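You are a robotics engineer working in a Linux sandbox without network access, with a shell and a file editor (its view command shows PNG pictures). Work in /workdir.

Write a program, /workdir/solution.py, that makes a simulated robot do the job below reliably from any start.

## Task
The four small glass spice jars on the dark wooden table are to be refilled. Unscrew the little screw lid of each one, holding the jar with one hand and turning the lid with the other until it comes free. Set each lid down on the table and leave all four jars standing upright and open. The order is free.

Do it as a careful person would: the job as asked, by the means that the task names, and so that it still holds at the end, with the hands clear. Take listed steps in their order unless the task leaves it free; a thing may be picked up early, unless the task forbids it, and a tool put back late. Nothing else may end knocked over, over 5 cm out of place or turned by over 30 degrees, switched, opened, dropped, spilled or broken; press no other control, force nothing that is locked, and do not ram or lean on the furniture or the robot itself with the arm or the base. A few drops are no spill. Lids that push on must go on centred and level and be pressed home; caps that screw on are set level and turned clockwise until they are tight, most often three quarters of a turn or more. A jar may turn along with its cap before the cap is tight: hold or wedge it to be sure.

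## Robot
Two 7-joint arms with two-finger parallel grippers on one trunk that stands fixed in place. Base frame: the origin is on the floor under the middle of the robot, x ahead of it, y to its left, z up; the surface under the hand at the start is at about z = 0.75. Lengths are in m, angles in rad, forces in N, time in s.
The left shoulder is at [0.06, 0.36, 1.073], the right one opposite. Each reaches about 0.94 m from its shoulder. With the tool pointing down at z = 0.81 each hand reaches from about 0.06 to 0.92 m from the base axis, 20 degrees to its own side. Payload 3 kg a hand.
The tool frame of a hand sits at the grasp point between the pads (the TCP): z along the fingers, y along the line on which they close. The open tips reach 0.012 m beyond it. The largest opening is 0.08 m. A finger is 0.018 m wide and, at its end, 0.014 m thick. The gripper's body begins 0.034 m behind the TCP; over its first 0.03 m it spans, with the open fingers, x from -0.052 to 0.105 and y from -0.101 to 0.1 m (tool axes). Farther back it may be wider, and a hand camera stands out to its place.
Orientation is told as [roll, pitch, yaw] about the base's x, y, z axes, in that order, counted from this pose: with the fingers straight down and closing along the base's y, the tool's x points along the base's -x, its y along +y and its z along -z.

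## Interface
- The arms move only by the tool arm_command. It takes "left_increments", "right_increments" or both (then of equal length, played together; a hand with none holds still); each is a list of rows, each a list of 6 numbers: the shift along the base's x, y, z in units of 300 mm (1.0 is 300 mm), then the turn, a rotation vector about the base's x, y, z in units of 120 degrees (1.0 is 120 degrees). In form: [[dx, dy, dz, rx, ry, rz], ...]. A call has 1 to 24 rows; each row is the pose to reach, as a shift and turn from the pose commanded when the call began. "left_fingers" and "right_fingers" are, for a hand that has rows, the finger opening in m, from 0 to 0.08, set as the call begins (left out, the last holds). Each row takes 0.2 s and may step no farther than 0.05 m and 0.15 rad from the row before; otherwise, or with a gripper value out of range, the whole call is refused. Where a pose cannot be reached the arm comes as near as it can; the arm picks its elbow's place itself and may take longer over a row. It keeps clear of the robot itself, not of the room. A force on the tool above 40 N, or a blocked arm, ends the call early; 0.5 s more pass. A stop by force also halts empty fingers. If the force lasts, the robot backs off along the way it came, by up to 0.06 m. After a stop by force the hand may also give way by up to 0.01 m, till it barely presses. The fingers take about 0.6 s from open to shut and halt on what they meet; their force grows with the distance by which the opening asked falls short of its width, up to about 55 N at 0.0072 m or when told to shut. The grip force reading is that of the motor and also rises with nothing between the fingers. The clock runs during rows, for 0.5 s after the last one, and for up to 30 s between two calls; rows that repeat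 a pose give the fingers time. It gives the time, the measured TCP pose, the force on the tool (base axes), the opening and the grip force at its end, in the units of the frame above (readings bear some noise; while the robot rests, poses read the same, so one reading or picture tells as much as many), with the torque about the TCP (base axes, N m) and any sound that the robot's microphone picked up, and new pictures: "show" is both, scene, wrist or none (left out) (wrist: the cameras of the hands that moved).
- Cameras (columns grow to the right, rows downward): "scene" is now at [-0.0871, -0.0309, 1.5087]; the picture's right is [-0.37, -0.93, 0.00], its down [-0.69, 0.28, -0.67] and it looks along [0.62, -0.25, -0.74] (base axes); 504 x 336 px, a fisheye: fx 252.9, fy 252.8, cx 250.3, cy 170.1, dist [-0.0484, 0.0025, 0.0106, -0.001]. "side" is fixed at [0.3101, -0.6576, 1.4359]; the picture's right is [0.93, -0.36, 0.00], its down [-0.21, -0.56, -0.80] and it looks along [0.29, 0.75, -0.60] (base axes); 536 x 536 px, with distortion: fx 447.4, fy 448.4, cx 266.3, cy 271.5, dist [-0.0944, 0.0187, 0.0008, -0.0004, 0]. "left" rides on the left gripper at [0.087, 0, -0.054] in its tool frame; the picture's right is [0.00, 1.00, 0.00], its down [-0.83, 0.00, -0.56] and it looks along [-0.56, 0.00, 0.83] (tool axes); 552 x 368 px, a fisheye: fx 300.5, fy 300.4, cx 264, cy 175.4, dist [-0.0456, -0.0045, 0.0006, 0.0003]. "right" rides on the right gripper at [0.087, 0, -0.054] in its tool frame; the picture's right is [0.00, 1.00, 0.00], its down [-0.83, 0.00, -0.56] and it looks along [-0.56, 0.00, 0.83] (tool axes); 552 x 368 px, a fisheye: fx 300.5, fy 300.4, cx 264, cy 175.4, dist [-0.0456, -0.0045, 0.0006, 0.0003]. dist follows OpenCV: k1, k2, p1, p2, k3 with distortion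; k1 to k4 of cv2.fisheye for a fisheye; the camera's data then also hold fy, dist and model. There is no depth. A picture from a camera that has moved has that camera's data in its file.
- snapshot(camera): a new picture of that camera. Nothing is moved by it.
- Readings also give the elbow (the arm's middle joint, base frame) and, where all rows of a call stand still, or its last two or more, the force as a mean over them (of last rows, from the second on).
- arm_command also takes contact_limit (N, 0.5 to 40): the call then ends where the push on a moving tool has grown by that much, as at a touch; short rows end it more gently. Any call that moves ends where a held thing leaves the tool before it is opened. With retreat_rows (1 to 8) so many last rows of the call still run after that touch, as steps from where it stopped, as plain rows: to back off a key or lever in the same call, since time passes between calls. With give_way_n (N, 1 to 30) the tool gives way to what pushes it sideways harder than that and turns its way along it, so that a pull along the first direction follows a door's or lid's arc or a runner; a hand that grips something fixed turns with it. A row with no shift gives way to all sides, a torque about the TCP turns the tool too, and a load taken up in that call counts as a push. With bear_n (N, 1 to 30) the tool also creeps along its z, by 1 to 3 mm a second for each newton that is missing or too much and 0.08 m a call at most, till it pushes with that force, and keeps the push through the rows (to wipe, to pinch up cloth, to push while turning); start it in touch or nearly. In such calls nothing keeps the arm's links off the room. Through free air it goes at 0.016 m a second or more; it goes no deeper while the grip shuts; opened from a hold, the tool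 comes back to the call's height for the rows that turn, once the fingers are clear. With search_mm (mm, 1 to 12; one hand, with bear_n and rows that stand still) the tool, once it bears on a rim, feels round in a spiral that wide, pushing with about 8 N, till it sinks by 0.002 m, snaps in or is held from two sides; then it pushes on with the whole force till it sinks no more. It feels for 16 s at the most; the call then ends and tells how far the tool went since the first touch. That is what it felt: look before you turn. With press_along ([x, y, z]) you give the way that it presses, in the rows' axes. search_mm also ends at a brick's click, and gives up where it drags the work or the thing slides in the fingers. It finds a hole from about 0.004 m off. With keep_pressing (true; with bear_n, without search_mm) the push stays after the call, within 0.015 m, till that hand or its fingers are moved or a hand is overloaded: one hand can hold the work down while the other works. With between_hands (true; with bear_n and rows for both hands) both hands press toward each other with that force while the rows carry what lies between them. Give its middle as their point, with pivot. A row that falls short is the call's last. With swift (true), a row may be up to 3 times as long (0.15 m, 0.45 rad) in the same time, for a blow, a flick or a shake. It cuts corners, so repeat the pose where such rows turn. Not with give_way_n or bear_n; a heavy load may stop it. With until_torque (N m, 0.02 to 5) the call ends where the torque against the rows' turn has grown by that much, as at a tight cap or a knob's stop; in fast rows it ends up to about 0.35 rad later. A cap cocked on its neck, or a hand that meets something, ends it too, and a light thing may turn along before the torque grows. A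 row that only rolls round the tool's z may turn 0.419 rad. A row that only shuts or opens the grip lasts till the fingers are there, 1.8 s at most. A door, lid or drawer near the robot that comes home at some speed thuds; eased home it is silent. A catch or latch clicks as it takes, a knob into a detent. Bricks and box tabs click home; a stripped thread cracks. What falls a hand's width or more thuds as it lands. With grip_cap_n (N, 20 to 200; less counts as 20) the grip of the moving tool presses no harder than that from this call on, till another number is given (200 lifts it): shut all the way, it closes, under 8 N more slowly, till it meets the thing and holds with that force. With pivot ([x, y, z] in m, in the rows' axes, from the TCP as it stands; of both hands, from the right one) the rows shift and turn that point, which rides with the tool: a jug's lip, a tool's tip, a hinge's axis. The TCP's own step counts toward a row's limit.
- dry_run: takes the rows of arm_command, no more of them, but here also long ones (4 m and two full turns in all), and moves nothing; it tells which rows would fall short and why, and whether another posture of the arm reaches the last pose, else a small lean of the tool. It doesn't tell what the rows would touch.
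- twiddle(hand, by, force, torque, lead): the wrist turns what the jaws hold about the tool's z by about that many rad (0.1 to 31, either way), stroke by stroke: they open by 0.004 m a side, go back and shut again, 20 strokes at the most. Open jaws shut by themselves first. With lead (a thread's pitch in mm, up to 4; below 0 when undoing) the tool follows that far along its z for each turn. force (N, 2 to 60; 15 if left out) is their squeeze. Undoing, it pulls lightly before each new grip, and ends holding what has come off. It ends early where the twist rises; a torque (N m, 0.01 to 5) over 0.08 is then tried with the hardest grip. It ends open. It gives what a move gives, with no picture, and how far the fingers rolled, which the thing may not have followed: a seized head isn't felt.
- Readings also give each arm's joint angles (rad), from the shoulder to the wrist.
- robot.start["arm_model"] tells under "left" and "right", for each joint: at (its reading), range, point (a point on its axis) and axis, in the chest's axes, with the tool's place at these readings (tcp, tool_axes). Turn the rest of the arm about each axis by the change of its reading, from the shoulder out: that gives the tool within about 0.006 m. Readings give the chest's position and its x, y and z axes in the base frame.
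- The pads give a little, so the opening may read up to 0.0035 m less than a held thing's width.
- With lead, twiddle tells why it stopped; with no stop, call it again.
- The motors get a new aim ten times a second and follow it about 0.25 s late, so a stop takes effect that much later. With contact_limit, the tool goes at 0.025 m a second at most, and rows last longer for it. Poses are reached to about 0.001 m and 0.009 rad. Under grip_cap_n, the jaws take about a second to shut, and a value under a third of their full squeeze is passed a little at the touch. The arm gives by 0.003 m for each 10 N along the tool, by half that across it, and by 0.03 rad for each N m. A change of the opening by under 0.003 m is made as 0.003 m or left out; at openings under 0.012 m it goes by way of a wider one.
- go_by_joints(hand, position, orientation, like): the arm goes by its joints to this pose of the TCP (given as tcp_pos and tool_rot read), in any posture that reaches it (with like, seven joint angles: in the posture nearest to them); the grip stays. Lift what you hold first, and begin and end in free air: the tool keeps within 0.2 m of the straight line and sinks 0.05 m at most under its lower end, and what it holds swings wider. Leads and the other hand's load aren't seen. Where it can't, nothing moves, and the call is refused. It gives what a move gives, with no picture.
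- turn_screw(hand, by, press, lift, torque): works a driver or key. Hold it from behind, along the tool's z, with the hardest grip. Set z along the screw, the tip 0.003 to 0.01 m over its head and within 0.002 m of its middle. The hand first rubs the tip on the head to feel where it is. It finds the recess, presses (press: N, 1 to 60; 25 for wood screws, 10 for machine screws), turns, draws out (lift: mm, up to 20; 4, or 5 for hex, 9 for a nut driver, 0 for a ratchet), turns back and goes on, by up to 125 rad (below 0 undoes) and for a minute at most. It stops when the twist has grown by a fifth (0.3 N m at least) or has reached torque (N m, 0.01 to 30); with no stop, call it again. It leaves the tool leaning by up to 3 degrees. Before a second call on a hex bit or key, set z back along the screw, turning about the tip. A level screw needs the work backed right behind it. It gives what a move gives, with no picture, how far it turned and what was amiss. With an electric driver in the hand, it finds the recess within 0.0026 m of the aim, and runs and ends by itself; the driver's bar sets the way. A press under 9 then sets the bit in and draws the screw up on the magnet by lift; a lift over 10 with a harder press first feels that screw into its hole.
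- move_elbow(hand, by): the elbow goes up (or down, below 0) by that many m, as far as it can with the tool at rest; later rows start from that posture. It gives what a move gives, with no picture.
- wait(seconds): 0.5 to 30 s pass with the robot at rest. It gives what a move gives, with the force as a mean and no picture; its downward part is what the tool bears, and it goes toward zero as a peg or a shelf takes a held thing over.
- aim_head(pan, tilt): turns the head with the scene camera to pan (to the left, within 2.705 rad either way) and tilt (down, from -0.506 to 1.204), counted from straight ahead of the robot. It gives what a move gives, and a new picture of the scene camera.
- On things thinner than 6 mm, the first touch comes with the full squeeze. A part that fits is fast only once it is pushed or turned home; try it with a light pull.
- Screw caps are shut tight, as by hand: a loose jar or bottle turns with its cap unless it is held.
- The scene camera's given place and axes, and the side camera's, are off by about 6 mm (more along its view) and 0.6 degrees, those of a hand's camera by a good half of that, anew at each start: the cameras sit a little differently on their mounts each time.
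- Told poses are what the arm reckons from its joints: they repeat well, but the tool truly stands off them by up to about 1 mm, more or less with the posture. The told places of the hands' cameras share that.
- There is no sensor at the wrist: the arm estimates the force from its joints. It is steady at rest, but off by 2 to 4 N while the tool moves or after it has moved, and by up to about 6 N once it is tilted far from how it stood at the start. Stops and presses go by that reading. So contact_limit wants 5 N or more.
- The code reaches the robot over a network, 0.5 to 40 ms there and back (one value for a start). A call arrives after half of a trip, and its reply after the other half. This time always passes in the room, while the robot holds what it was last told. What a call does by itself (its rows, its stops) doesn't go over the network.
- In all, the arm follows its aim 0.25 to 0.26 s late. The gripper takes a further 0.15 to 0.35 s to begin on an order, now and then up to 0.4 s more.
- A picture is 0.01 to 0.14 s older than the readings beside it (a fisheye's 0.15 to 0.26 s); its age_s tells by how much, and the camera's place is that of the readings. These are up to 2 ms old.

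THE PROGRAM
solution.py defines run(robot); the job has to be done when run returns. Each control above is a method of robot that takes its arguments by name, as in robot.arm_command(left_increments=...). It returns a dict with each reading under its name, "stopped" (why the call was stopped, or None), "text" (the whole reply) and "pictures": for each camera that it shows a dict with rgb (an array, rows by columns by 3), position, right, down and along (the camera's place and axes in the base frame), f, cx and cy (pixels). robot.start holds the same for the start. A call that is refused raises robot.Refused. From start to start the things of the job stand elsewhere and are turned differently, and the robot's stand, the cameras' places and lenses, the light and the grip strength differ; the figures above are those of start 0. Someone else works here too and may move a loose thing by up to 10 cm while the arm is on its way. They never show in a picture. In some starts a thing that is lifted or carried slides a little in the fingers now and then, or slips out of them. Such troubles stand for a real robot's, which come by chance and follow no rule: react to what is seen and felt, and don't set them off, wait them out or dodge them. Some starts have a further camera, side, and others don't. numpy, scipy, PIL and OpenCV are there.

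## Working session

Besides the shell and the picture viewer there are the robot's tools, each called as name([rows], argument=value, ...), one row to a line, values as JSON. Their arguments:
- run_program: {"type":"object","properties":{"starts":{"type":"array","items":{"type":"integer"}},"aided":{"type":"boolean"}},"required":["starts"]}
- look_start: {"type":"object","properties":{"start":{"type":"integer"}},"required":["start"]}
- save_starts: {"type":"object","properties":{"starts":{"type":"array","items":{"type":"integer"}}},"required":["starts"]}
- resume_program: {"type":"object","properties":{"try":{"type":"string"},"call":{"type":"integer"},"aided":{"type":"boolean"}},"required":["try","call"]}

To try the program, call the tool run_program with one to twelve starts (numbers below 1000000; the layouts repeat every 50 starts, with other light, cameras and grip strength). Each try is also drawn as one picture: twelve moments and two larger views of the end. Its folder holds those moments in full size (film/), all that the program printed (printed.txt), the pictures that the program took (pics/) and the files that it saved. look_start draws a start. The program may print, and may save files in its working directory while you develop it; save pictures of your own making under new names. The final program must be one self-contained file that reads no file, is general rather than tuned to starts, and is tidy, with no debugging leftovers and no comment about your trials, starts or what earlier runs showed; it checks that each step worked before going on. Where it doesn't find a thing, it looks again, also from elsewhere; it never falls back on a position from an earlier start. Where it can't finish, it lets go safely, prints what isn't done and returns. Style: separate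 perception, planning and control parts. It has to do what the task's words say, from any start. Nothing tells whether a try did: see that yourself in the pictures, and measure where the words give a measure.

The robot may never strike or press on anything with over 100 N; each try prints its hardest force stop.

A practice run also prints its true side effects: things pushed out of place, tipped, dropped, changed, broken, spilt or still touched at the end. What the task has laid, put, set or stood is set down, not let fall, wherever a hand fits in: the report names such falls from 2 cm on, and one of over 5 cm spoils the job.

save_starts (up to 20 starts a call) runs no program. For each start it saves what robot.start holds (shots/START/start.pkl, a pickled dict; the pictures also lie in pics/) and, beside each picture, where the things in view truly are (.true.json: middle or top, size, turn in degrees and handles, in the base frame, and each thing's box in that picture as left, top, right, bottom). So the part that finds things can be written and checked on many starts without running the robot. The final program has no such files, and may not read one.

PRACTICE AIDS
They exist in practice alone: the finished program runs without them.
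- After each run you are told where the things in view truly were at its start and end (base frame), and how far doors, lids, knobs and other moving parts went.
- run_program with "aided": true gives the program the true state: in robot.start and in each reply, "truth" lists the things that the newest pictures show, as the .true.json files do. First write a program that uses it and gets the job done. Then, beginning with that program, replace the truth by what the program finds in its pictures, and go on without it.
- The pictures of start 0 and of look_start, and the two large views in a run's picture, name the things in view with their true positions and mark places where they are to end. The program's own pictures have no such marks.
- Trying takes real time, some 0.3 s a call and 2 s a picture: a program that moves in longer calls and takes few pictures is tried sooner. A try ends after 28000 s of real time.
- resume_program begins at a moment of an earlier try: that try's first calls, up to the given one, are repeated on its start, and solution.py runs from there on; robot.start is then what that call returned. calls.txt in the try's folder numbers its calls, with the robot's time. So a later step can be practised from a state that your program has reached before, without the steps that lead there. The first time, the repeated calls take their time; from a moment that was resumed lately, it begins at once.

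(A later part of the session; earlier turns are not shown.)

```bash
cd /workdir; ls; ls dev | head -100; wc -l dev/p*.py; cat dev/p7_job.py
```

```text
dev
pics
runs
shots
solution.py
start0
a.txt
b.txt
bak1
bak2
bak3
bak4
bak5
bak6
base.py
build.sh
camlib.py
cl.py
cl2.py
cl3.py
common.py
crops.py
cur.py
data.py
dbg.py
e1.py
e10.py
e11.py
e12.py
e13.py
e14.py
e15.py
e16.py
e2.py
e3.py
e4.py
e5.py
e6.py
e7.py
e8.py
e9.py
ed.py
edit20.py
ends.py
feas.py
fit.pkl
kin.py
kin0.py
lean_scores.pkl
lg.py
lib.py
m1.py
m10.py
m2.py
m3.py
m4.py
m5.py
m6.py
m7.py
m8.py
m9.py
m_left.png
m_scene.png
m_side.png
mkopen.py
mont.py
open.pkl
p0_head.py
p1_view.py
p2_lids.py
p3_table.py
p4_things.py
p5_plan.py
p6_control.py
p7_job.py
pm.py
pulls.py
room.py
show.py
slides.py
slips.py
strokes.py
t.png
t1.png
t_330.py
t_42.py
t_cal.py
t_crop.py
t_fit.py
t_l2.py
t_l3.py
t_lean.py
t_look.py
t_m.py
t_noplace.py
t_o2.py
t_o3.py
t_open.py
t_plan.py
t_slide.py
t_sp.py
t_sv.py
t_table.py
t_wall.py
t_why.py
tp.sh
  257 dev/p0_head.py
   70 dev/p1_view.py
  306 dev/p2_lids.py
   86 dev/p3_table.py
   71 dev/p4_things.py
  398 dev/p5_plan.py
  152 dev/p6_control.py
  344 dev/p7_job.py
    9 dev/pm.py
   24 dev/pulls.py
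 1717 total
# ======================================================================================
# The job
# ======================================================================================

class Job:
    """Looks at the table, does one thing, and looks again, until nothing is left to do."""

    REST = {hand: (np.array([0.4, 0.33 * SIDE[hand], 1.23]), attitude(-18.0 * SIDE[hand])) for hand in HANDS}
    LOOKOUTS = {hand: [(np.array([0.42, 0.12 * side, 1.1]), attitude(35.0 * side)),
                       (np.array([0.58, 0.25 * side, 1.12]), attitude(-90.0 * side))] for hand, side in SIDE.items()}
    MOST_ROUNDS = 40
    MOST_FAILURES = 5
    MOST_STROKES = 12
    MOST_RELEASES = 10

    def __init__(self, robot):
        self.body = Body(robot)
        self.calibration = Calibration()
        self.inventory = Inventory()
        self.table = self.planner = None

    # ---- looking ----

    def view(self, camera):
        spheres = self.body.spheres()
        above_jars = spheres[spheres[:, 2] + spheres[:, 3] > JAR_TOP]
        return View(camera, self.body.picture(camera), above_jars, self.calibration.errors[camera])

    def room(self):
        jars, lids = ([thing.place for thing in self.inventory.of(*kinds)] for kinds in ([SHUT_JAR, OPEN_JAR], [LID]))
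        return Room(self.table, jars, lids, NO_SPHERES)

    def tour(self, hand, poses, look):
        """Take a hand to those of the poses that are free, look from each, and bring it back to rest."""
        room = self.planner.with_other_at_rest(self.room(), hand)
        try:
            for pose in poses:
                if self.planner.can_follow(hand, self.body.joints(hand), [pose], room):
                    self.body.go(hand, [pose], 0.04)
                    self.body.settle()
                    look()
        finally:
            self.rest(hand)

    def survey(self):
        """Find what is on the table, with both hands at rest; if something is missed, from other places too."""
        def take_stock():
            self.inventory.update(find_things(views, self.table, self.calibration.tolerance()), self.calibration)

        for hand in HANDS:
            if not np.allclose(self.body.pose(hand)[0], self.REST[hand][0], atol=0.01):
                self.rest(hand)
        self.body.settle()
        views = [self.view(camera) for camera in HANDS + ("scene",)]
        self.table = self.table or Table(views)
        self.table.follow_pumpkin(views[-1])
        take_stock()
        for hand in HANDS:
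            if not self.inventory.all_seen():
                persistently(self.tour, hand, self.LOOKOUTS[hand], lambda: views.append(self.view(hand)))
                take_stock()

    def sight(self, hand, thing, tolerance):
        sighting = sight_again(self.view(hand), thing.kind.top, thing.place, tolerance)
        if sighting is None:
            raise Trouble(f"the {hand} camera does not show {thing}")
        return sighting

    def look_closer(self, hand, thing):
        """Check with a hand's camera that a thing is still at its place, and note the place more exactly."""
        self.body.settle()
        if not thing.lid_may_sit_askew():
            thing.place = self.sight(hand, thing, 0.012).place()
        elif fit_jar([self.view(hand)], thing.place, 0.004)[1] < 0.48:
            raise Trouble(f"the {hand} camera does not show the glass of {thing}")

    def calibrate(self, hand):
        """Look at one shut jar from several sides, which tells how the hand's camera sits on its mount."""
        jars = [jar for jar in self.inventory.of(SHUT_JAR) if jar.track]
        if not jars:
            raise Trouble("no shut jar is in sight")
        jar = min(jars, key=lambda jar: distance(jar.place, [0.5, 0.1 * SIDE[hand]]) + jar.failures)
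        poses = [(at_height(jar.place, JAR_TOP + 0.12), attitude(heading * SIDE[hand])) for heading in (20, -50, -120)]
        with self.counting_failures(jar):
            self.tour(hand, poses, lambda: jar.track.append(self.sight(hand, jar, 0.018)))
        self.calibration.learn([jar.track for jar in jars])

    # ---- acting ----

    def rest(self, hand):
        persistently(self.body.swing, hand, self.REST[hand], self.planner.resting[hand])

    def opens_free(self, hand):
        """Open the fingers in small stages. Tells whether the thing between them is seen to stay behind."""
        width, views = self.body.width(hand), []
        for wider in (0.006, 0.012, 0.018, 0.024, 0.03):
            self.body.open(hand, width + wider)
            views.append(self.view(hand))
            if len(views) > 1 and not follows_a_pad(*views[-2:], self.body.pose(hand)[0]):
                return True
        return False

    def let_go(self, hand, get_help):
        """Let go of whatever is held. If it clings to a pad, grip it again and start anew, now and then with help."""
        for release in range(self.MOST_RELEASES):
            if release:
                self.body.set_fingers(hand, 0.0, LIGHT_GRIP)
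            if self.body.width(hand) < 2 * NECK_RADIUS - 0.006:
                return
            if get_help and release % 3 == 2:
                get_help()
            if self.opens_free(hand):
                return
        raise Snag(f"a thing clings to the open {hand} hand, which therefore stays where it is")

    def pull_free(self, plan):
        """Steady a jar by its top while the hand to which it clings opens wide, and keep up that pull for a while."""
        holder = plan.holder.hand
        place = self.body.pose(holder)[0] - 0.003 * direction(plan.heading)
        _, above, (_, axes), _ = turn_poses(place, plan.heading)
        with contextlib.suppress(Trouble), self.at_work(plan.turner, LID_OPENING) as turner:
            self.body.go(turner, [above], 0.02)
            self.body.feel_way(turner, [(at_height(place, OPEN_JAR.grip_z), axes)])
            self.body.set_fingers(turner, 0.0)
            self.body.set_fingers(holder, FULL_OPENING)
            self.body.call("wait", seconds=10.0)
            self.body.set_fingers(holder, 2 * JAR_RADIUS + 0.006)

    @contextlib.contextmanager
    def at_work(self, reach, opening, get_help=None):
        """Bring a hand over its work; afterwards, whatever happened, let go and take it back to rest."""
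        hand = reach.hand
        try:
            self.body.open(hand, opening)
            self.body.swing(hand, reach.poses[0], reach.postures[0])
            yield hand
        finally:
            if self.body.width(hand) < 2 * JAR_RADIUS + 0.004:
                self.let_go(hand, get_help)
            self.body.open(hand, max(opening, self.body.width(hand)))
            position, axes = self.body.aims[hand]
            if position[2] < HOVER_Z - 0.01:
                persistently(self.body.go, hand, [(at_height(position, HOVER_Z), axes)], 0.02)
            self.rest(hand)

    def open_jar(self, jar, plan):
        with self.at_work(plan.holder, HOLD_OPENING, lambda: self.pull_free(plan)) as holder:
            self.hold_jar(holder, jar, plan.heading)
            with self.at_work(plan.turner, LID_OPENING) as turner:
                jar.lid_in_doubt = True
                self.unscrew(turner, jar, plan.heading)
                jar.lid_was_free = True
                self.lay_lid_down(turner, plan.reserved)
                jar.kind, jar.lid_in_doubt = OPEN_JAR, False
                self.inventory.things.append(Thing(LID, self.body.pose(turner)[0][:2], set_down=True))

    def hold_jar(self, hand, jar, heading):
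        (above, axes), _, _ = hold_poses(jar.place, heading)
        self.body.go(hand, [(at_height(above, JAR_TOP + 0.075), axes)])
        for stage in (1, 2):
            self.look_closer(hand, jar)
            self.body.feel_way(hand, [hold_poses(jar.place, heading)[stage]])
        self.body.grip(hand, JAR_RADIUS, FULL_GRIP)
        if not jar.lid_may_sit_askew():
            self.look_closer(hand, jar)

    def unscrew(self, hand, jar, heading):
        """Turn the lid stroke by stroke, until a light pull lifts it."""
        _, above, begin, end = turn_poses(jar.place, heading)
        self.body.go(hand, [above], 0.02)
        self.body.feel_way(hand, [begin])
        for stroke in range(self.MOST_STROKES):
            self.body.grip(hand, LID_RADIUS, FULL_GRIP)
            if stroke == 0 and self.lid_lifts(hand):
                return
            if jar.lid_was_free and not self.lid_turns_lightly(hand):
                jar.wedged = True
                raise Trouble("the lid fell back and is wedged on the neck")
            self.body.go(hand, [(end[0] + 0.0012 * UP, end[1])])
            if not self.body.holds(OTHER[hand], JAR_RADIUS):
                raise Trouble("the jar is no longer held")
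            if self.lid_lifts(hand):
                return
            self.body.open(hand, LID_OPENING)
            self.body.go(hand, [begin])
        raise Trouble("the lid did not come free")

    def lid_turns_lightly(self, hand):
        """Turn the lid a little. Tells whether that leaves no twist between the hands."""
        position, axes = self.body.aims[hand]

        def twist():
            return (self.body.torque(OTHER[hand]) - self.body.torque(hand))[2] / 2

        before = twist()
        self.body.go(hand, [(position, turn(2, 0.45) @ axes)])
        return twist() - before < 0.35

    def lid_lifts(self, hand):
        """Pull lightly on the lid, and a little farther if it follows. If the thread holds it back, ease off."""
        position, axes = self.body.aims[hand]

        def height_and_tension():
            return np.array([self.body.pose(hand)[0][2], (self.body.force(OTHER[hand]) - self.body.force(hand))[2] / 2])

        before = height_and_tension()
        for pull in (0.005, 0.008):
            self.body.go(hand, [(position + pull * UP, axes)], 0.002)
            rise, tension = height_and_tension() - before
            self.body.check_load(hand, LID)
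            if rise < pull - 0.0025 or tension > 3.2:
                self.body.go(hand, [(position, axes)])
                return False
        return True

    def lay_lid_down(self, hand, reserved):
        """Take the freed lid to a place on the table; if it can't be set down there, to another."""
        holder = OTHER[hand]
        room = self.room().beside(self.body.arms[holder], self.body.joints(holder), 2 * JAR_RADIUS)
        with self.body.carrying(hand, LID):
            for _ in range(3):
                way = self.planner.lid_way(hand, self.body.joints(hand), room, reserved)
                if way is None:
                    break
                try:
                    self.body.go(hand, way[:1], 0.008)
                    self.body.go(hand, way[1:2], 0.02)
                    self.body.feel_way(hand, way[2:])
                    self.body.set_down(hand, LID)
                    return
                except Trouble:
                    self.body.check_load(hand, LID)
                    room.lids.append(way[-1][0][:2])
            raise Trouble("there is no place for the lid")

    def transfer(self, thing, plan):
        with self.at_work(plan.reach, LID_OPENING) as hand:
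            self.take_from_above(hand, thing, plan.reach.poses[0][1])
            thing.moves.append(plan)
            thing.moved_at = self.body.state["time"]
            try:
                self.carry(hand, thing.kind, plan)
            finally:
                thing.place = self.body.pose(hand)[0][:2]
            thing.set_down = True

    def take_from_above(self, hand, thing, axes):
        camera_dip = max(-axes[2, 0], 0.0)
        self.body.go(hand, [(at_height(thing.place, thing.kind.grip_z + 0.11 - 0.06 * camera_dip), axes)], 0.02)
        self.look_closer(hand, thing)
        self.body.feel_way(hand, [(at_height(thing.place, thing.kind.grip_z + rise), axes) for rise in (0.04, 0.0)])
        self.body.grip(hand, thing.kind.grip_radius, LIGHT_GRIP)

    def carry(self, hand, kind, plan):
        """Carry a load along its route. A jar that slides is set down at once, to be taken anew."""
        position, axes = self.body.aims[hand]
        way = [(at_height(xy, kind.grip_z + plan.lift), axes) for xy in [position] + plan.route[1:]]
        with self.body.carrying(hand, kind):
            if kind is LID or plan.lift > LOW_LIFT:
                self.body.go(hand, way[:1], 0.005)
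                self.body.go(hand, way[1:], 0.012)
            elif self.slides_on_the_way(hand, kind, way):
                return
            self.body.set_down(hand, kind)

    def slides_on_the_way(self, hand, kind, way):
        """Go in steps too short for a dragging foot to tip the jar. Whenever it looks different, feel for the table."""
        view = self.view(hand)
        for pose in way[:1] + along(way, 0.015):
            before, grasp_point = view, self.body.pose(hand)[0]
            self.body.go(hand, [pose], 0.008)
            view = self.view(hand)
            if may_have_slid(before, view, grasp_point):
                if self.body.set_down(hand, kind) > 0.002:
                    return True
                self.body.go(hand, [pose], 0.005)
        return False

    # ---- deciding ----

    @staticmethod
    @contextlib.contextmanager
    def counting_failures(thing):
        thing.failures += 1
        yield
        thing.failures = 0

    def carry_out(self, thing, plan):
        with self.counting_failures(thing):
            (self.open_jar if isinstance(plan, Opening) else self.transfer)(thing, plan)

    def attempt(self, step, *arguments):
        """Do a step and look at the table afresh. Tells whether the step went through."""
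        went_through = False
        try:
            step(*arguments)
            went_through = True
        except Trouble as trouble:
            print(f"Looking again, because {trouble}.")
        self.survey()
        return went_through

    def prepare(self):
        for hand in HANDS:
            persistently(self.body.go, hand, [self.REST[hand]], 0.04)
        self.body.call("aim_head", pan=0.0, tilt=0.85)
        self.planner = Planner(self.body.arms, {hand: self.body.joints(hand) for hand in HANDS})
        self.survey()
        for hand in HANDS:
            any(self.attempt(self.calibrate, hand) for _ in range(3))

    def work(self):
        self.prepare()
        for _ in range(self.MOST_ROUNDS):
            things = [thing for thing in self.inventory.things if thing.track and thing.failures < self.MOST_FAILURES]
            step = next(self.planner.steps(things, self.room()), None)
            if step is None:
                break
            self.attempt(self.carry_out, *step)

    def shortfalls(self):
        """What the latest survey shows as not done."""
        for kind, things in ((SHUT_JAR, "jars"), (LID, "lids")):
            if self.inventory.missing(kind):
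                yield f"{self.inventory.missing(kind)} of the {things} could not be found"
        for thing in self.inventory.things:
            if not thing.track:
                yield f"{thing} is no longer seen"
            elif thing.kind is SHUT_JAR:
                yield f"{thing} has not been opened"
            elif thing.is_away():
                yield f"{thing} has not been put back"
            elif thing.kind is LID and not thing.set_down:
                yield f"{thing} lies where it fell"


def run(robot):
    job, reasons = Job(robot), []
    try:
        job.work()
    except (Trouble, Snag) as trouble:
        reasons.append(f"the work was stopped, because {trouble}")
    shortfalls = "; ".join([*reasons, *job.shortfalls()])
    print(f"Not done: {shortfalls}." if shortfalls else "All four jars stand open, and their lids lie on the table.")
```

```bash
cd /workdir; cat dev/p6_control.py
```

```text
# ======================================================================================
# Control
# ======================================================================================

LIGHT_GRIP, FULL_GRIP = 25.0, 200.0


class Trouble(Exception):
    """A step did not go as planned."""


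class Snag(Exception):
    """A thing does not come off a pad, so the hand must not be moved."""


def persistently(step, *arguments):
    """Do a step that is safe to repeat, up to three times if it is cut short."""
    for _ in range(2):
        with contextlib.suppress(Trouble):
            return step(*arguments)
    return step(*arguments)


class Body:
    """Moves the robot, keeps its latest readings, and checks that each move arrived."""

    ROW_SHIFT, ROW_TURN, ROWS_PER_CALL = 0.3, np.radians(120.0), 20

    def __init__(self, robot):
        self.robot = robot
        self.state = dict(robot.start)
        self.arms = {hand: Arm(robot.start, hand) for hand in HANDS}
        self.aims = {hand: self.pose(hand) for hand in HANDS}

    def pose(self, hand):
        axes = Rotation.from_euler("xyz", self.state[f"{hand}_tool_rot"]).as_matrix() @ FINGERS_DOWN
        return np.array(self.state[f"{hand}_tcp_pos"], float), axes

    def joints(self, hand):
        return np.array(self.state[f"{hand}_joint angles"], float)

    def width(self, hand):
        return self.state[f"{hand}_gripper_width"]

    def force(self, hand):
        return np.array(self.state[f"{hand}_force"], float)

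    def torque(self, hand):
        return np.array(self.state[f"{hand}_ft_torque"], float)

    def spheres(self):
        return np.vstack([self.arms[hand].spheres(self.joints(hand), self.width(hand))[0] for hand in HANDS])

    def call(self, control, **arguments):
        try:
            reply = getattr(self.robot, control)(**arguments)
        except self.robot.Refused as refusal:
            raise Trouble(f"{control} was refused: {refusal}") from refusal
        self.state.update(reply)
        return reply

    def settle(self):
        self.call("wait", seconds=0.5)

    def picture(self, camera):
        return self.call("snapshot", camera=camera)["pictures"][camera]

    def move(self, hand, poses, step=0.03, **options):
        """Go straight from pose to pose. Gives the reason if the move was stopped, else None."""
        way = along([self.aims[hand]] + poses, step, 0.13)
        for first in range(0, len(way), self.ROWS_PER_CALL):
            part = way[first:first + self.ROWS_PER_CALL]
            position, axes = self.aims[hand]
            rows = [np.append((p - position) / self.ROW_SHIFT,
                              Rotation.from_matrix(a @ axes.T).as_rotvec() / self.ROW_TURN).tolist() for p, a in part]
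            stopped = self.call("arm_command", **{f"{hand}_increments": rows}, **options)["stopped"]
            self.aims[hand] = self.pose(hand) if stopped else part[-1]
            if stopped:
                return stopped
        return None

    def check_arrival(self, hand, stopped):
        (position, axes), (aim, aim_axes) = self.pose(hand), self.aims[hand]
        if stopped or np.linalg.norm(position - aim) > 0.008 or np.abs(axes - aim_axes).max() > 0.08:
            self.aims[hand] = position, axes
            raise Trouble(f"the {hand} hand did not arrive: {stopped or 'it fell short'}")

    def go(self, hand, poses, step=0.03, **options):
        self.check_arrival(hand, self.move(hand, poses, step, **options))

    def feel_way(self, hand, poses):
        """Go slowly, and give up at a touch."""
        self.go(hand, poses, 0.008, contact_limit=8.0)

    def swing(self, hand, pose, joints):
        """Go to a pose by the joints, into a given posture."""
        orientation = Rotation.from_matrix(pose[1] @ FINGERS_DOWN).as_euler("xyz")
        reply = self.call("go_by_joints", hand=hand, position=pose[0].tolist(), orientation=orientation.tolist(),
                          like=joints.tolist())
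        self.aims[hand] = pose
        self.check_arrival(hand, reply["stopped"])

    def set_fingers(self, hand, opening, force=FULL_GRIP):
        self.move(hand, [self.aims[hand]], grip_cap_n=force, **{f"{hand}_fingers": opening})

    def open(self, hand, opening):
        for _ in range(3):
            if abs(self.width(hand) - opening) < 0.004:
                return
            self.set_fingers(hand, opening)
        raise Trouble(f"the {hand} hand did not open")

    def holds(self, hand, radius):
        return abs(self.width(hand) - 2 * radius + 0.001) < 0.005

    def grip(self, hand, radius, force):
        self.set_fingers(hand, 0.0, force)
        if self.width(hand) > 2 * radius + 0.001:
            self.set_fingers(hand, 0.0, force)
        if not self.holds(hand, radius):
            raise Trouble(f"the {hand} hand shut to {self.width(hand):.4f} m instead of {2 * radius} m")

    def check_load(self, hand, kind):
        if not self.holds(hand, kind.grip_radius):
            raise Trouble(f"the {kind.name} slid out of the {hand} hand")

    def lower(self, hand, kind):
        """Lower a load until something bears it. Gives the tool's height then, or None if nothing did."""
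        position, axes = self.aims[hand]
        touched = self.move(hand, [(at_height(position, kind.grip_z - 0.014), axes)], 0.0014, contact_limit=6.0)
        return self.pose(hand)[0][2] if touched else None

    def set_down(self, hand, kind):
        """Rest a load on the table. Gives how far it has slid down in the fingers."""
        self.check_load(hand, kind)
        height = self.lower(hand, kind)
        self.check_load(hand, kind)
        if height is None or height > kind.grip_z + 0.015:
            raise Trouble(f"the {kind.name} did not meet the table where it should")
        return height - kind.grip_z

    @contextlib.contextmanager
    def carrying(self, hand, kind):
        """If the way is cut short with the load still in the hand, lower the load so that it can be let go."""
        try:
            yield
        except Trouble:
            if self.holds(hand, kind.grip_radius):
                self.lower(hand, kind)
            raise
```

```bash
cd /workdir; ls runs | tail -15; cat runs/075_start838/printed.txt; sed -n 185,235p runs/075_start838/calls.txt | cut -c1-260; cat dev/dbg.py; cat dev/build.sh
```

```text
072_start745
073_start745
074_start748
075_start808
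075_start811
075_start814
075_start817
075_start822
075_start825
075_start830
075_start834
075_start838
075_start839
075_start843
075_start845
Looking again, because the left hand did not arrive: stopped in row 1 (left hand): the force on the tool passed its limit at 40 N (the readings are from after the stop); the commanded pose is now the measured one.
Looking again, because there is no place for the lid.
Not done: the shut jar at x = 0.64, y = 0.04 is no longer seen.
185 246.2 s snapshot
186 246.2 s snapshot
187 246.3 s snapshot
188 251.5 s go_by_joints
189 252.6 s arm_command
190 253.6 s wait
191 253.7 s snapshot
192 258.8 s arm_command
193 259.8 s wait
194 259.9 s snapshot
195 261.7 s arm_command
196 263.3 s arm_command
197 264.4 s wait
198 264.4 s snapshot
199 267.6 s go_by_joints
200 269.3 s arm_command
201 271.9 s arm_command
202 273.6 s arm_command
203 274.7 s arm_command
204 275.4 s arm_command
205 278.1 s arm_command
206 279.2 s arm_command
207 280.0 s arm_command
208 281.1 s arm_command
209 283.8 s arm_command
210 285.6 s arm_command
211 288.4 s arm_command
212 289.6 s arm_command
213 290.6 s arm_command
214 292.0 s arm_command
215 293.4 s arm_command
216 294.2 s arm_command
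217 296.3 s arm_command
218 300.8 s arm_command
219 304.8 s arm_command
220 305.9 s arm_command
221 305.9 s snapshot
222 307.0 s arm_command
223 307.1 s snapshot
224 308.2 s arm_command
225 310.5 s arm_command
226 312.6 s go_by_joints
227 314.0 s arm_command
228 316.5 s arm_command
229 317.2 s arm_command
230 320.6 s go_by_joints
231 321.6 s wait
232 321.6 s snapshot
233 321.7 s snapshot
234 321.7 s snapshot
235 325.1 s arm_command


# ---- development logging only ----
import pickle as _pk
_LOG=[]
import builtins as _b
_F=open('trace.txt','w')
def print(*a):
    _b.print(*a,file=_F,flush=True)
    if not(str(a[0]).startswith(' ') or str(a[0])[:4].isupper()): _b.print(*a)
_call=Body.call
def _r(a,n=4): return np.round(np.array(a,float),n).tolist()
def _logged(self,control,**a):
    rep=_call(self,control,**a)
    if control=='snapshot':
        _LOG.append(dict(tag=_TAG[-1],pictures=rep['pictures'],truth=rep.get('truth'),state={k:v for k,v in self.state.items() if k not in('pictures','truth','text')}))
        if rep.get('truth') and _TAG[-1] in('slides_on_the_way','transfer'): print('    jar',[(t['centre'],t['tilt']) for t in rep['truth'] if t['name']=='spice jar' and distance(t['centre'],self.pose(a['camera'])[0])<0.04])
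        if rep.get('truth') and a['camera']=='scene': print('    truth',[(t['name'][0],t['centre'],t['tilt']) for t in rep['truth'] if t['name'] in('lid','spice jar')])
        return rep
    if control=='wait': return rep
    h=a.get('hand') or ('left' if 'left_increments' in a else 'right'); s=self.state; o=OTHER[h]
    print(f"    t={s['time']:.1f} {_TAG[-1]} {control[:3]} {h[0]} p={s[h+'_tcp_pos']} F={s[h+'_force']} Tz={s[h+'_ft_torque'][2]} w={s[h+'_gripper_width']} oF={s[o+'_force']} ow={s[o+'_gripper_width']}",rep.get('stopped') or '',[l for l in rep['text'].split('\n') if 'sound' in l or 'hear' in l or 'short' in l] or '')
    return rep
Body.call=_logged
_TAG=['-']
def _wrap(name,before=None,after=None):
    f=getattr(Job,name)
    def g(self,*a,**k):
        _TAG.append(name)
        if before: print(name.upper(),before(self,*a))
        try: r=f(self,*a,**k)
        finally: _TAG.pop()
        if after: print(name.upper(),after(self,r,*a))
        return r
    setattr(Job,name,g)
_wrap('survey',after=lambda s,r,*a:f"t={s.body.state['time']:.0f} P{_r(s.table.pumpkin[:,:3],2)} "+' '.join(f"{t.kind.name[0].upper()}{_r(t.place,3)}{len(t.track)}:{clarity(t.track):.2f}" for t in s.inventory.things))
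_wrap('sight',after=lambda s,r,h,t,*a:f"{h} {t.kind.name} {_r(r.place())} d={_r(1000*(r.place()-t.place),1)} q={r.quality:.2f}")
_wrap('open_jar',before=lambda s,j,p:f"{_r(j.place,3)} holder {p.holder.hand} {p.heading}")
_wrap('transfer',before=lambda s,j,p:f"{p.reach.hand} {j.kind.name} lift {p.lift} {_r(p.route[0],3)} -> {_r(p.route[-1],3)} z-axis {_r(p.reach.poses[0][1][:,2],2)}")
_wrap('lid_lifts',after=lambda s,r,*a:r)
for _n in ('hold_jar','unscrew','lay_lid_down','calibrate','rest','carry'): _wrap(_n)
_run=run
def run(robot):
    try: _run(robot)
    finally:
        _pk.dump(_LOG,open('log.pkl','wb')); _F.close()
_mbp=match_between_pads
def match_between_pads(before,after,g):
    r=_mbp(before,after,g); print('MATCH',_TAG[-1],r[0].tolist(),round(float(r[1]),3)); return r
_sd=Body.set_down
def _s(self,hand,kind):
    r=_sd(self,hand,kind); print('DOWN',_TAG[-1],kind.name,round(1000*r,1)); return r
Body.set_down=_s
_wrap('slides_on_the_way',after=lambda s,r,*a:r)
_wrap('lid_turns_lightly',after=lambda s,r,*a:r)
cd /workdir/dev; cat p[0-9]_*.py $1 > ../solution.py; python3 -c "import ast;ast.parse(open('/workdir/solution.py').read())"; wc -l ../solution.py
```

```bash
cd /workdir; cat dev/p5_plan.py; cat dev/p4_things.py
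```

```text
# ======================================================================================
# Planning
# ======================================================================================

HOVER_Z = TABLE_Z + 0.25
HOLD_Z = TABLE_Z + 0.063
HOLD_OPENING = 0.07
HOLD_STANDOFF = 0.035
LID_OPENING = 0.056
LID_CARRY_Z = JAR_TOP + 0.033
LOW_LIFT, LIFT_OVER_LIDS, LIFT_OVER_JARS = 0.007, 0.032, 0.125
STROKE = 80.0
NO_SPHERES = np.empty((0, 4))


def padded(spheres):
    """Spheres with a safety margin: a small one on the hand, a larger one on the arm's links."""
    radii = spheres[..., 3:]
    return np.concatenate([spheres[..., :3], radii + np.maximum(0.35 * (radii - 0.015), 0.002)], axis=-1)


def shifted_to(spheres, places, lift=0.0):
    """Copies (place, sphere, xyzr) of spheres, shifted from the origin to each of the places."""
    return spheres + np.pad(at_height(places, lift), ((0, 0), (0, 1)))[:, None]


def gaps_between(spheres, others):
    a, b = spheres[..., :3], others[..., :3]
    squares = (a ** 2).sum(-1)[..., None] + (b ** 2).sum(-1)[..., None, :] - 2 * a @ np.swapaxes(b, -1, -2)
    return np.sqrt(np.abs(squares)) - spheres[..., 3:] - others[..., None, :, 3]


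def gaps_to_posts(spheres, posts):
    """Gaps (..., sphere, post) to upright cylinders (x, y, radius, top) that stand on the table."""
    aside = distance(spheres[..., None, :], posts) - posts[:, 2]
    above = spheres[..., 2:3] - posts[:, 3]
    return np.hypot(aside.clip(0), above.clip(0)) - spheres[..., 3:]


def as_posts(places, top):
    return np.array([[x, y, JAR_RADIUS + 0.006, top + 0.004] for x, y in places]).reshape(-1, 4)


@dataclass
class Room:
    """Everything that an arm has to keep clear of."""
    table: Table
    jars: list
    lids: list
    robot: np.ndarray

    HALF_WIDTH = 0.68
    HEAD_MAST = np.array([[-0.12, 0.0, 0.1, 1.7]])

    def without(self, place):
        return replace(self, jars=[xy for xy in self.jars if xy is not place],
                       lids=[xy for xy in self.lids if xy is not place])

    def beside(self, arm, joints, opening=FULL_OPENING):
        return replace(self, robot=padded(arm.spheres(joints, opening)[0]))

    def clearance(self, spheres):
        """The least gap between each set of spheres and the things on the table."""
        spheres = padded(spheres)
        posts = np.vstack([as_posts(self.jars, JAR_TOP), as_posts(self.lids, LAID_LID_TOP),
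                           self.table.pumpkin + [0, 0, 0.012, 0.01], self.HEAD_MAST])
        from_crates = self.table.from_crates[self.table.grid.index(spheres)] - 0.015
        to_crates = np.hypot(from_crates.clip(0), (spheres[..., 2] - CRATE_TOP).clip(0)) - spheres[..., 3]
        return np.minimum(gaps_to_posts(spheres, posts).min(-1), to_crates).min(-1)

    def admits(self, arm, joints, opening=FULL_OPENING):
        """Whether all these postures keep off the things, the table, the walls and the robot itself."""
        spheres = arm.spheres(joints, opening)
        moving = padded(spheres[:, Arm.MOVING])
        return bool((moving[..., 2] - moving[..., 3]).min() > TABLE_Z
                    and (np.abs(moving[..., 1]) + moving[..., 3]).max() < self.HALF_WIDTH
                    and self.clearance(spheres[:, Arm.MOVING]).min() > 0
                    and gaps_between(moving, self.robot).min(initial=1.0) > 0
                    and gaps_between(spheres[:, Arm.WRIST_AND_HAND], spheres[:, Arm.UPPER_ARM]).min() > 0.03)

    def has_room(self, places, from_edge, from_things):
        """Whether places lie on the bare table with so much room around them."""
        free = self.table.may_carry(places, from_edge, from_things)
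        for xy in self.jars + self.lids:
            free &= distance(places, xy) > JAR_RADIUS + from_things
        return free

    def spots(self, spacing, from_edge, from_things):
        places = Grid(*WORK_AREA, spacing).points.reshape(-1, 2)
        return places[self.has_room(places, from_edge, from_things)]

    def nearness_to_edge(self, places, within):
        return (within - self.table.from_edge[self.table.grid.index(places)]).clip(0)

    def nearness_to_crates(self, places, within):
        return (within - self.table.from_crates[self.table.grid.index(places)]).clip(0)


@dataclass
class Reach:
    """One arm's way: by its joints to the first pose, and from there straight from pose to pose."""
    hand: str
    poses: list
    postures: np.ndarray


@dataclass
class Opening:
    """How one jar is opened where it stands, the room that this takes, and the room that its lid must leave."""
    heading: float
    holder: Reach
    turner: Reach
    swept: np.ndarray
    reserved: np.ndarray


@dataclass
class Transfer:
    """How a jar or a loose lid is taken by its top and set down at the end of a route."""
    route: list
    lift: float
    reach: Reach
    swept: np.ndarray


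def hold_poses(xy, heading):
    """Above, before and around the jar's body, with the hand level and its camera up."""
    axes = attitude(heading, 88.0, 180.0)
    back = -direction(heading)
    return [(at_height(xy, z) + offset * back, axes)
            for z, offset in ((HOVER_Z, HOLD_STANDOFF), (HOLD_Z, HOLD_STANDOFF), (HOLD_Z, 0.002))]


def turn_poses(xy, heading):
    """High and close above the lid, and on it as a stroke begins and ends, leaning away from the holder."""
    begin, end = (attitude(heading + 180.0 + sweep, 18.0) for sweep in (-STROKE / 2, STROKE / 2))
    grip = at_height(xy, JAR_TOP - 0.003)
    away = direction(heading)
    return [(at_height(xy, HOVER_Z) + 0.04 * away, begin), (grip + 0.05 * UP + 0.015 * away, begin),
            (grip, begin), (grip, end)]


def shortest_routes(grid, cost, start):
    """For each cell that can be reached from a place, the cell before it on the cheapest route."""
    first = tuple(int(i) for i in grid.index(start))
    before, frontier = {}, [(0.0, first, None)]
    steps = [(i, j, np.hypot(i, j)) for i in (-1, 0, 1) for j in (-1, 0, 1) if i or j]
    while frontier:
        spent, cell, source = heapq.heappop(frontier)
        if cell in before:
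            continue
        before[cell] = source
        for i, j, length in steps:
            near = (cell[0] + i, cell[1] + j)
            inside = 0 <= near[0] < grid.shape[0] and 0 <= near[1] < grid.shape[1]
            if inside and near not in before and np.isfinite(cost[near]):
                heapq.heappush(frontier, (spent + length * cost[near], near, cell))
    return before


class Passage:
    """The routes between the things that are open to a hand with its load, from where it takes the load."""

    RANGE = 0.6
    LOAD_FOOT = np.column_stack([at_height((JAR_RADIUS - 0.003) * ring(8), TABLE_Z + 0.004), np.full(8, 0.004)])

    def __init__(self, thing, axes, lift, room):
        self.start, self.axes, self.lift, self.room = thing.place, axes, lift, room
        self.shape = np.vstack([place_hand(thing.kind.grip_z * UP, axes, LID_OPENING), self.LOAD_FOOT])

    def gaps(self, places, lift=0.0):
        return self.room.clearance(shifted_to(self.shape, places, lift))

    def _map(self):
        grid = Grid.around(self.start, self.RANGE, 0.01)
        over_table = self.room.table.may_carry(grid.points, 0.01, -0.01)
        gaps = np.full(grid.shape, -1.0)
        gaps[over_table] = self.gaps(grid.points[over_table], self.lift)
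        passable = gaps >= np.clip(gaps[grid.index(self.start)], -0.02, 0.002)
        cost = 1 + 400 * (0.025 - gaps).clip(0) + 400 * self.room.nearness_to_edge(grid.points, 0.06)
        return grid, shortest_routes(grid, np.where(passable, cost, np.inf), self.start)

    def route(self, target):
        """The places on the way to a target, or None."""
        grid, before = self._map
        cells = [tuple(int(i) for i in grid.index(target))]
        if distance(target, self.start) > self.RANGE or cells[0] not in before:
            return None
        while before[cells[-1]]:
            cells.append(before[cells[-1]])
        return [self.start] + [grid.points[cell] for cell in cells[-3:0:-2]] + [target]


def in_the_way(places, top, reserved):
    """Whether a thing at each of these places would stand where the arms or their loads have to go later."""
    return gaps_to_posts(reserved, as_posts(places, top)).min(0, initial=1.0) < 0.01


def lid_place_cost(places, start, room, reserved):
    """A lid is best set down close by, with bare table around it, and out of the way."""
    return (distance(places, start) + 2 * room.nearness_to_edge(places, 0.15) + room.nearness_to_crates(places, 0.16)
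            + 0.5 * in_the_way(places, LAID_LID_TOP, reserved))


class Planner:
    """Finds ways for the arms from their resting postures."""

    def __init__(self, arms, resting):
        self.arms, self.resting = arms, resting

    @staticmethod
    def awkwardness(xy):
        """How far places lie outside the patch where both arms work with ease."""
        return np.linalg.norm((np.abs(xy - np.array([0.52, 0.0])) - [0.08, 0.17]).clip(0), axis=-1)

    def with_other_at_rest(self, room, hand):
        return room.beside(self.arms[OTHER[hand]], self.resting[OTHER[hand]])

    def can_take_pose(self, hand, position, axes):
        arm = self.arms[hand]
        return bool((arm.margin(arm.postures(position, axes, samples=48)) > 0.15).any())

    def can_swing(self, hand, start, end, room):
        return room.admits(self.arms[hand], np.linspace(start, end, 24))

    def can_follow(self, hand, joints, poses, room):
        """Whether the arm can go on from a posture straight through the poses, and from there back to rest."""
        arm = self.arms[hand]
        (position,), (axes,) = arm.tool(joints)
        (path,), (keeps_up,) = arm.follow(joints, along([(position, axes)] + poses))
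        return bool(keeps_up and arm.margin(path).min() > 0.1 and room.admits(arm, path, LID_OPENING)
                    and self.can_swing(hand, path[-1], self.resting[hand], room))

    def reach(self, hand, poses, room, opening):
        """The most natural posture from which the arm follows the poses, or None."""
        arm = self.arms[hand]
        starts = arm.postures(*poses[0], samples=48)
        starts = starts[arm.margin(starts) > 0.15]
        if not len(starts):
            return None
        paths, keeps_up = arm.follow(starts, poses[:1] + along(poses))
        margins = arm.margin(paths).min(1)
        effort = np.linalg.norm(starts - self.resting[hand], axis=1) - 3 * np.minimum(margins, 0.5)
        for k in np.argsort(effort):
            if (keeps_up[k] and margins[k] > 0.15 and room.admits(arm, paths[k], opening)
                    and self.can_swing(hand, self.resting[hand], starts[k], room)):
                return Reach(hand, poses, paths[k])
        return None

    def swept(self, reach, opening):
        """The low spheres that an arm passes through on its way."""
        spheres = self.arms[reach.hand].spheres(reach.postures, opening)[:, Arm.MOVING].reshape(-1, 4)
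        return padded(spheres[spheres[:, 2] - spheres[:, 3] < JAR_TOP + 0.03])

    def openings(self, jar, room):
        """Ways to open a jar where it stands, the best first."""
        around = room.without(jar)
        choices = []
        for heading in np.arange(-150.0, 151.0, 10.0):
            hands = [place_hand(*pose, HOLD_OPENING) for pose in hold_poses(jar, heading)[1:]]
            hands += [place_hand(*pose, LID_OPENING) for pose in along(turn_poses(jar, heading)[1:])]
            gap = around.clearance(np.vstack(hands))
            for hand in HANDS:
                if gap > 0 and -SIDE[hand] * heading >= -30:
                    awkward = abs(heading + 75 * SIDE[hand]) / 90 - SIDE[hand] * jar[1]
                    choices.append((awkward - 40 * min(gap, 0.025), hand, heading))
        for _, hand, heading in sorted(choices):
            holder = self.reach(hand, hold_poses(jar, heading), self.with_other_at_rest(around, hand), HOLD_OPENING)
            if holder is None:
                continue
            held = around.beside(self.arms[hand], holder.postures[-1], 2 * JAR_RADIUS)
            turner = self.reach(OTHER[hand], turn_poses(jar, heading), held, LID_OPENING)
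            with_slack = replace(room, robot=held.robot + [0, 0, 0, 0.004])
            if turner and self.lid_way(turner.hand, turner.postures[-1], with_slack, NO_SPHERES):
                swept = np.vstack([self.swept(holder, FULL_OPENING), self.swept(turner, FULL_OPENING)])
                yield Opening(heading, holder, turner, swept, NO_SPHERES)

    def lid_way(self, hand, joints, room, reserved):
        """Poses that take a freed lid up, across and down to a nearby place on the table, or None."""
        (start,), (axes,) = self.arms[hand].tool(joints)
        lifted = at_height(start, LID_CARRY_Z), axes
        ((lifted_joints,),), _ = self.arms[hand].follow(joints, [lifted])
        places = room.spots(0.02, 0.05, 0.045)
        places = places[distance(places, start) < 0.35]
        cost = lid_place_cost(places, start, room, reserved)
        choices = []
        for sweep in (0.0, -0.7, -1.4, 0.7):
            turned = turn(2, sweep) @ axes
            hands = shifted_to(place_hand(LAID_LID_TOP * UP, turned, LID_OPENING), places)
            free = (room.clearance(hands) > 0.006) & (gaps_between(hands, room.robot).min((1, 2), initial=1.0) > 0.01)
            choices += [(cost[k] + 0.02 * abs(sweep), k, turned, free) for k in np.flatnonzero(free)]
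        for _, k, turned, untried in sorted(choices, key=lambda choice: choice[0]):
            if untried[k]:
                untried &= distance(places, places[k]) > 0.03
                poses = [(at_height(places[k], z), turned) for z in (LID_CARRY_Z, LAID_LID_TOP + 0.012, HOVER_Z)]
                if self.can_take_pose(hand, *poses[1]) and self.can_follow(hand, lifted_joints, poses, room):
                    return [lifted] + poses[:2]
        return None

    def transfers(self, thing, room, lift, targets, costs, suits=lambda target: True):
        """Ways to take a thing from above and carry it to a target that suits, the best first; one for each grip."""
        around, grip_z = room.without(thing.place), thing.kind.grip_z
        grip = at_height(thing.place, grip_z)
        choices = []
        for heading, lean in itertools.product(np.arange(-180.0, 180.0, 20.0), thing.kind.leans):
            passage = Passage(thing, attitude(heading, lean), lift, around)
            gap = around.clearance(place_hand(grip, passage.axes, LID_OPENING))
            for hand in HANDS:
                if gap > 0 and self.can_take_pose(hand, grip, passage.axes):
                    gaps = passage.gaps(targets)
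                    awkward = abs(heading) / 120 + abs(lean) / 50 + 2 * distance(grip, self.arms[hand].shoulder)
                    total = costs + awkward - 60 * min(gap, 0.02) - 40 * np.minimum(gaps, 0.02)
                    choices += [(total[k], hand, passage, targets[k]) for k in np.flatnonzero(gaps > 0.001)]
        tries_left = {(hand, passage): 4 for _, hand, passage, _ in choices}
        for _, hand, passage, target in sorted(choices, key=lambda choice: choice[0]):
            if not tries_left[hand, passage] or not self.can_take_pose(hand, at_height(target, grip_z), passage.axes):
                continue
            route = suits(tuple(target)) and passage.route(target)
            if route:
                ends = [[at_height(xy, z) for z in (HOVER_Z, grip_z + LOW_LIFT)] for xy in (grip, target)]
                way = ends[0] + [at_height(xy, grip_z + lift) for xy in route] + ends[1][::-1]
                reach = self.reach(hand, [(position, passage.axes) for position in way],
                                   self.with_other_at_rest(around, hand), 2 * LID_RADIUS)
                tries_left[hand, passage] = 0 if reach else tries_left[hand, passage] - 1
                if reach:
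                    swept = np.vstack([self.swept(reach, LID_OPENING), *shifted_to(passage.LOAD_FOOT, route)])
                    yield Transfer(route, lift, reach, swept)

    def ways_into_the_clear(self, jar, room, lift, reserved):
        """Ways to move a jar to where it can be opened without hindering the others; best so near that it may stay."""
        around = room.without(jar.place)
        nearby = jar.home + 0.03 * ring(12)
        places = np.vstack([nearby[around.has_room(nearby, 0.045, 0.035)], around.spots(0.04, 0.07, 0.07)])
        places = places[distance(places, jar.place) > 0.02]
        cost = (distance(places, jar.place) + 3 * self.awkwardness(places) + in_the_way(places, JAR_TOP, reserved)
                + 0.4 * (distance(places, jar.home) > IN_PLACE))

        @functools.cache
        def can_be_opened(target):
            tried = target + np.vstack([[0.0, 0.0], 0.008 * ring(3)])
            return all(any(self.openings(xy, replace(around, jars=around.jars + [xy]))) for xy in tried)

        return self.transfers(jar, room, lift, places, 5 * cost, can_be_opened)

    def ways_home(self, jar, room, lift, reserved):
        """Ways to put a jar back where it stood, or as near to there as is safe."""
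        places = Grid.around(jar.home, 0.028, 0.007).points.reshape(-1, 2)
        places = places[(distance(places, jar.home) < 0.03) & room.table.may_carry(places, 0.025)]
        cost = (distance(places, jar.home) + 2 * room.nearness_to_edge(places, 0.045)
                + 0.01 * in_the_way(places, JAR_TOP, reserved))
        return self.transfers(jar, room, lift, places, 30 * cost)

    def ways_aside(self, lid, room, lift, reserved):
        """Ways to take up a loose lid and set it down out of the way."""
        places = room.without(lid.place).spots(0.02, 0.05, 0.045)
        return self.transfers(lid, room, lift, places, 5 * lid_place_cost(places, lid.place, room, reserved))

    def steps(self, things, room):
        """What can be done now, as (thing, plan), the most pressing first.

        Fallen lids are cleared up first. Jars are moved before any is opened, and put back after all are open,
        the last one first. For a thing on which a plan has failed, another is chosen.
        """
        def choose(plans, thing):
            return [None, *itertools.islice(plans, 2 * thing.failures + 1)][-1]

        def reserved_by_others(thing):
            ahead = [plan.swept for jar, plan in openings.items() if plan and jar is not thing]
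            back = [move.swept for jar in away if jar is not thing or jar in shut for move in jar.moves]
            return np.vstack([NO_SPHERES] + ahead + back)

        def moves(loads, ways, lifts):
            for lift, thing in itertools.product(lifts, loads):
                plan = choose(ways(thing, room, lift, reserved_by_others(thing)), thing)
                if plan:
                    yield thing, plan

        shut = sorted((thing for thing in things if thing.kind is SHUT_JAR and not thing.wedged),
                      key=lambda jar: -self.awkwardness(jar.place))
        away = sorted((thing for thing in things if thing.is_away()), key=lambda thing: -thing.moved_at)
        fallen = [thing for thing in things if thing.kind is LID and not thing.set_down]
        openings = {jar: choose(self.openings(jar.place, room), jar) for jar in shut if jar.failures < 2}
        hemmed_in = [jar for jar in shut if not openings.get(jar)]
        yield from moves(fallen, self.ways_aside, [LOW_LIFT, LIFT_OVER_LIDS])
        yield from moves(hemmed_in, self.ways_into_the_clear, [LOW_LIFT])
        for jar, plan in openings.items():
            if plan:
                yield jar, replace(plan, reserved=reserved_by_others(jar))
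        yield from moves(hemmed_in, self.ways_into_the_clear, [LIFT_OVER_LIDS, LIFT_OVER_JARS])
        returning = [jar for jar in away if jar not in shut]
        yield from moves(returning, self.ways_home, [LOW_LIFT])
        hindering = [thing for thing in things if thing.kind is LID and not thing.moves
                     and in_the_way([thing.place], LAID_LID_TOP, reserved_by_others(thing)).any()]
        yield from moves(hindering, self.ways_aside, [LOW_LIFT])
        yield from moves(returning, self.ways_home, [LIFT_OVER_LIDS, LIFT_OVER_JARS])


@dataclass(eq=False)
class Thing:
    """A jar or a loose lid, with its sightings in the latest survey and what has been done with it."""
    kind: Kind
    place: np.ndarray
    track: list = field(default_factory=list)
    moves: list = field(default_factory=list)
    moved_at: float = 0.0
    lid_in_doubt: bool = False
    lid_was_free: bool = False
    wedged: bool = False
    set_down: bool = False
    failures: int = 0

    @property
    def home(self):
        """Where it stood before the robot first moved it."""
        return self.moves[0].route[0] if self.moves else self.place

    def is_away(self):
        return self.kind is not LID and distance(self.place, self.home) > IN_PLACE

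    def lid_may_sit_askew(self):
        return self.kind is SHUT_JAR and self.lid_in_doubt

    def likeness(self, seen):
        """How much speaks for a thing that was seen being this one; it may have been moved in the meantime."""
        if seen.kind is not self.kind and not (self.lid_in_doubt and seen.kind is not LID):
            return 0.0
        return max(min(clarity(seen.track), 1.0) - 0.2 - np.sqrt(min(distance(self.place, seen.place), 0.2)), 0.0)

    def __str__(self):
        return f"the {self.kind.name} at x = {self.place[0]:.2f}, y = {self.place[1]:.2f}"


class Inventory:
    """The jars and the loose lids, followed from survey to survey."""

    def __init__(self):
        self.things = []

    def of(self, *kinds):
        return [thing for thing in self.things if thing.kind in kinds]

    def missing(self, kind):
        """How many jars, or how many lids of open jars, have not been found so far."""
        if kind is LID:
            return max(len(self.of(OPEN_JAR)) - len(self.of(LID)), 0)
        return JAR_COUNT - len(self.of(SHUT_JAR, OPEN_JAR))

    def all_seen(self):
        return not self.missing(SHUT_JAR) and not self.missing(LID) and all(thing.track for thing in self.things)

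    def update(self, tracks, calibration):
        kinds = {kind.top: kind for kind in (SHUT_JAR, OPEN_JAR, LID)}
        found = [Thing(kinds[track[0].top], calibration.locate(track), track) for track in tracks]
        likeness = np.array([[thing.likeness(seen) for seen in found] for thing in self.things], ndmin=2)
        matches = {self.things[i]: found[j] for i, j in zip(*optimize.linear_sum_assignment(-likeness))
                   if likeness[i, j] > 0}
        for thing in self.things:
            seen = matches.get(thing, Thing(thing.kind, thing.place))
            thing.kind, thing.track = seen.kind, seen.track
            if distance(seen.place, thing.place) > 0.015:
                thing.place, thing.failures = seen.place, 0
            elif not thing.lid_may_sit_askew():
                thing.place = seen.place
        for kind in (SHUT_JAR, LID):
            new = [seen for seen in found if seen.kind is kind and seen not in matches.values()]
            self.things += [seen for seen in new if clarity(seen.track) > 0.5][:self.missing(kind)]
```

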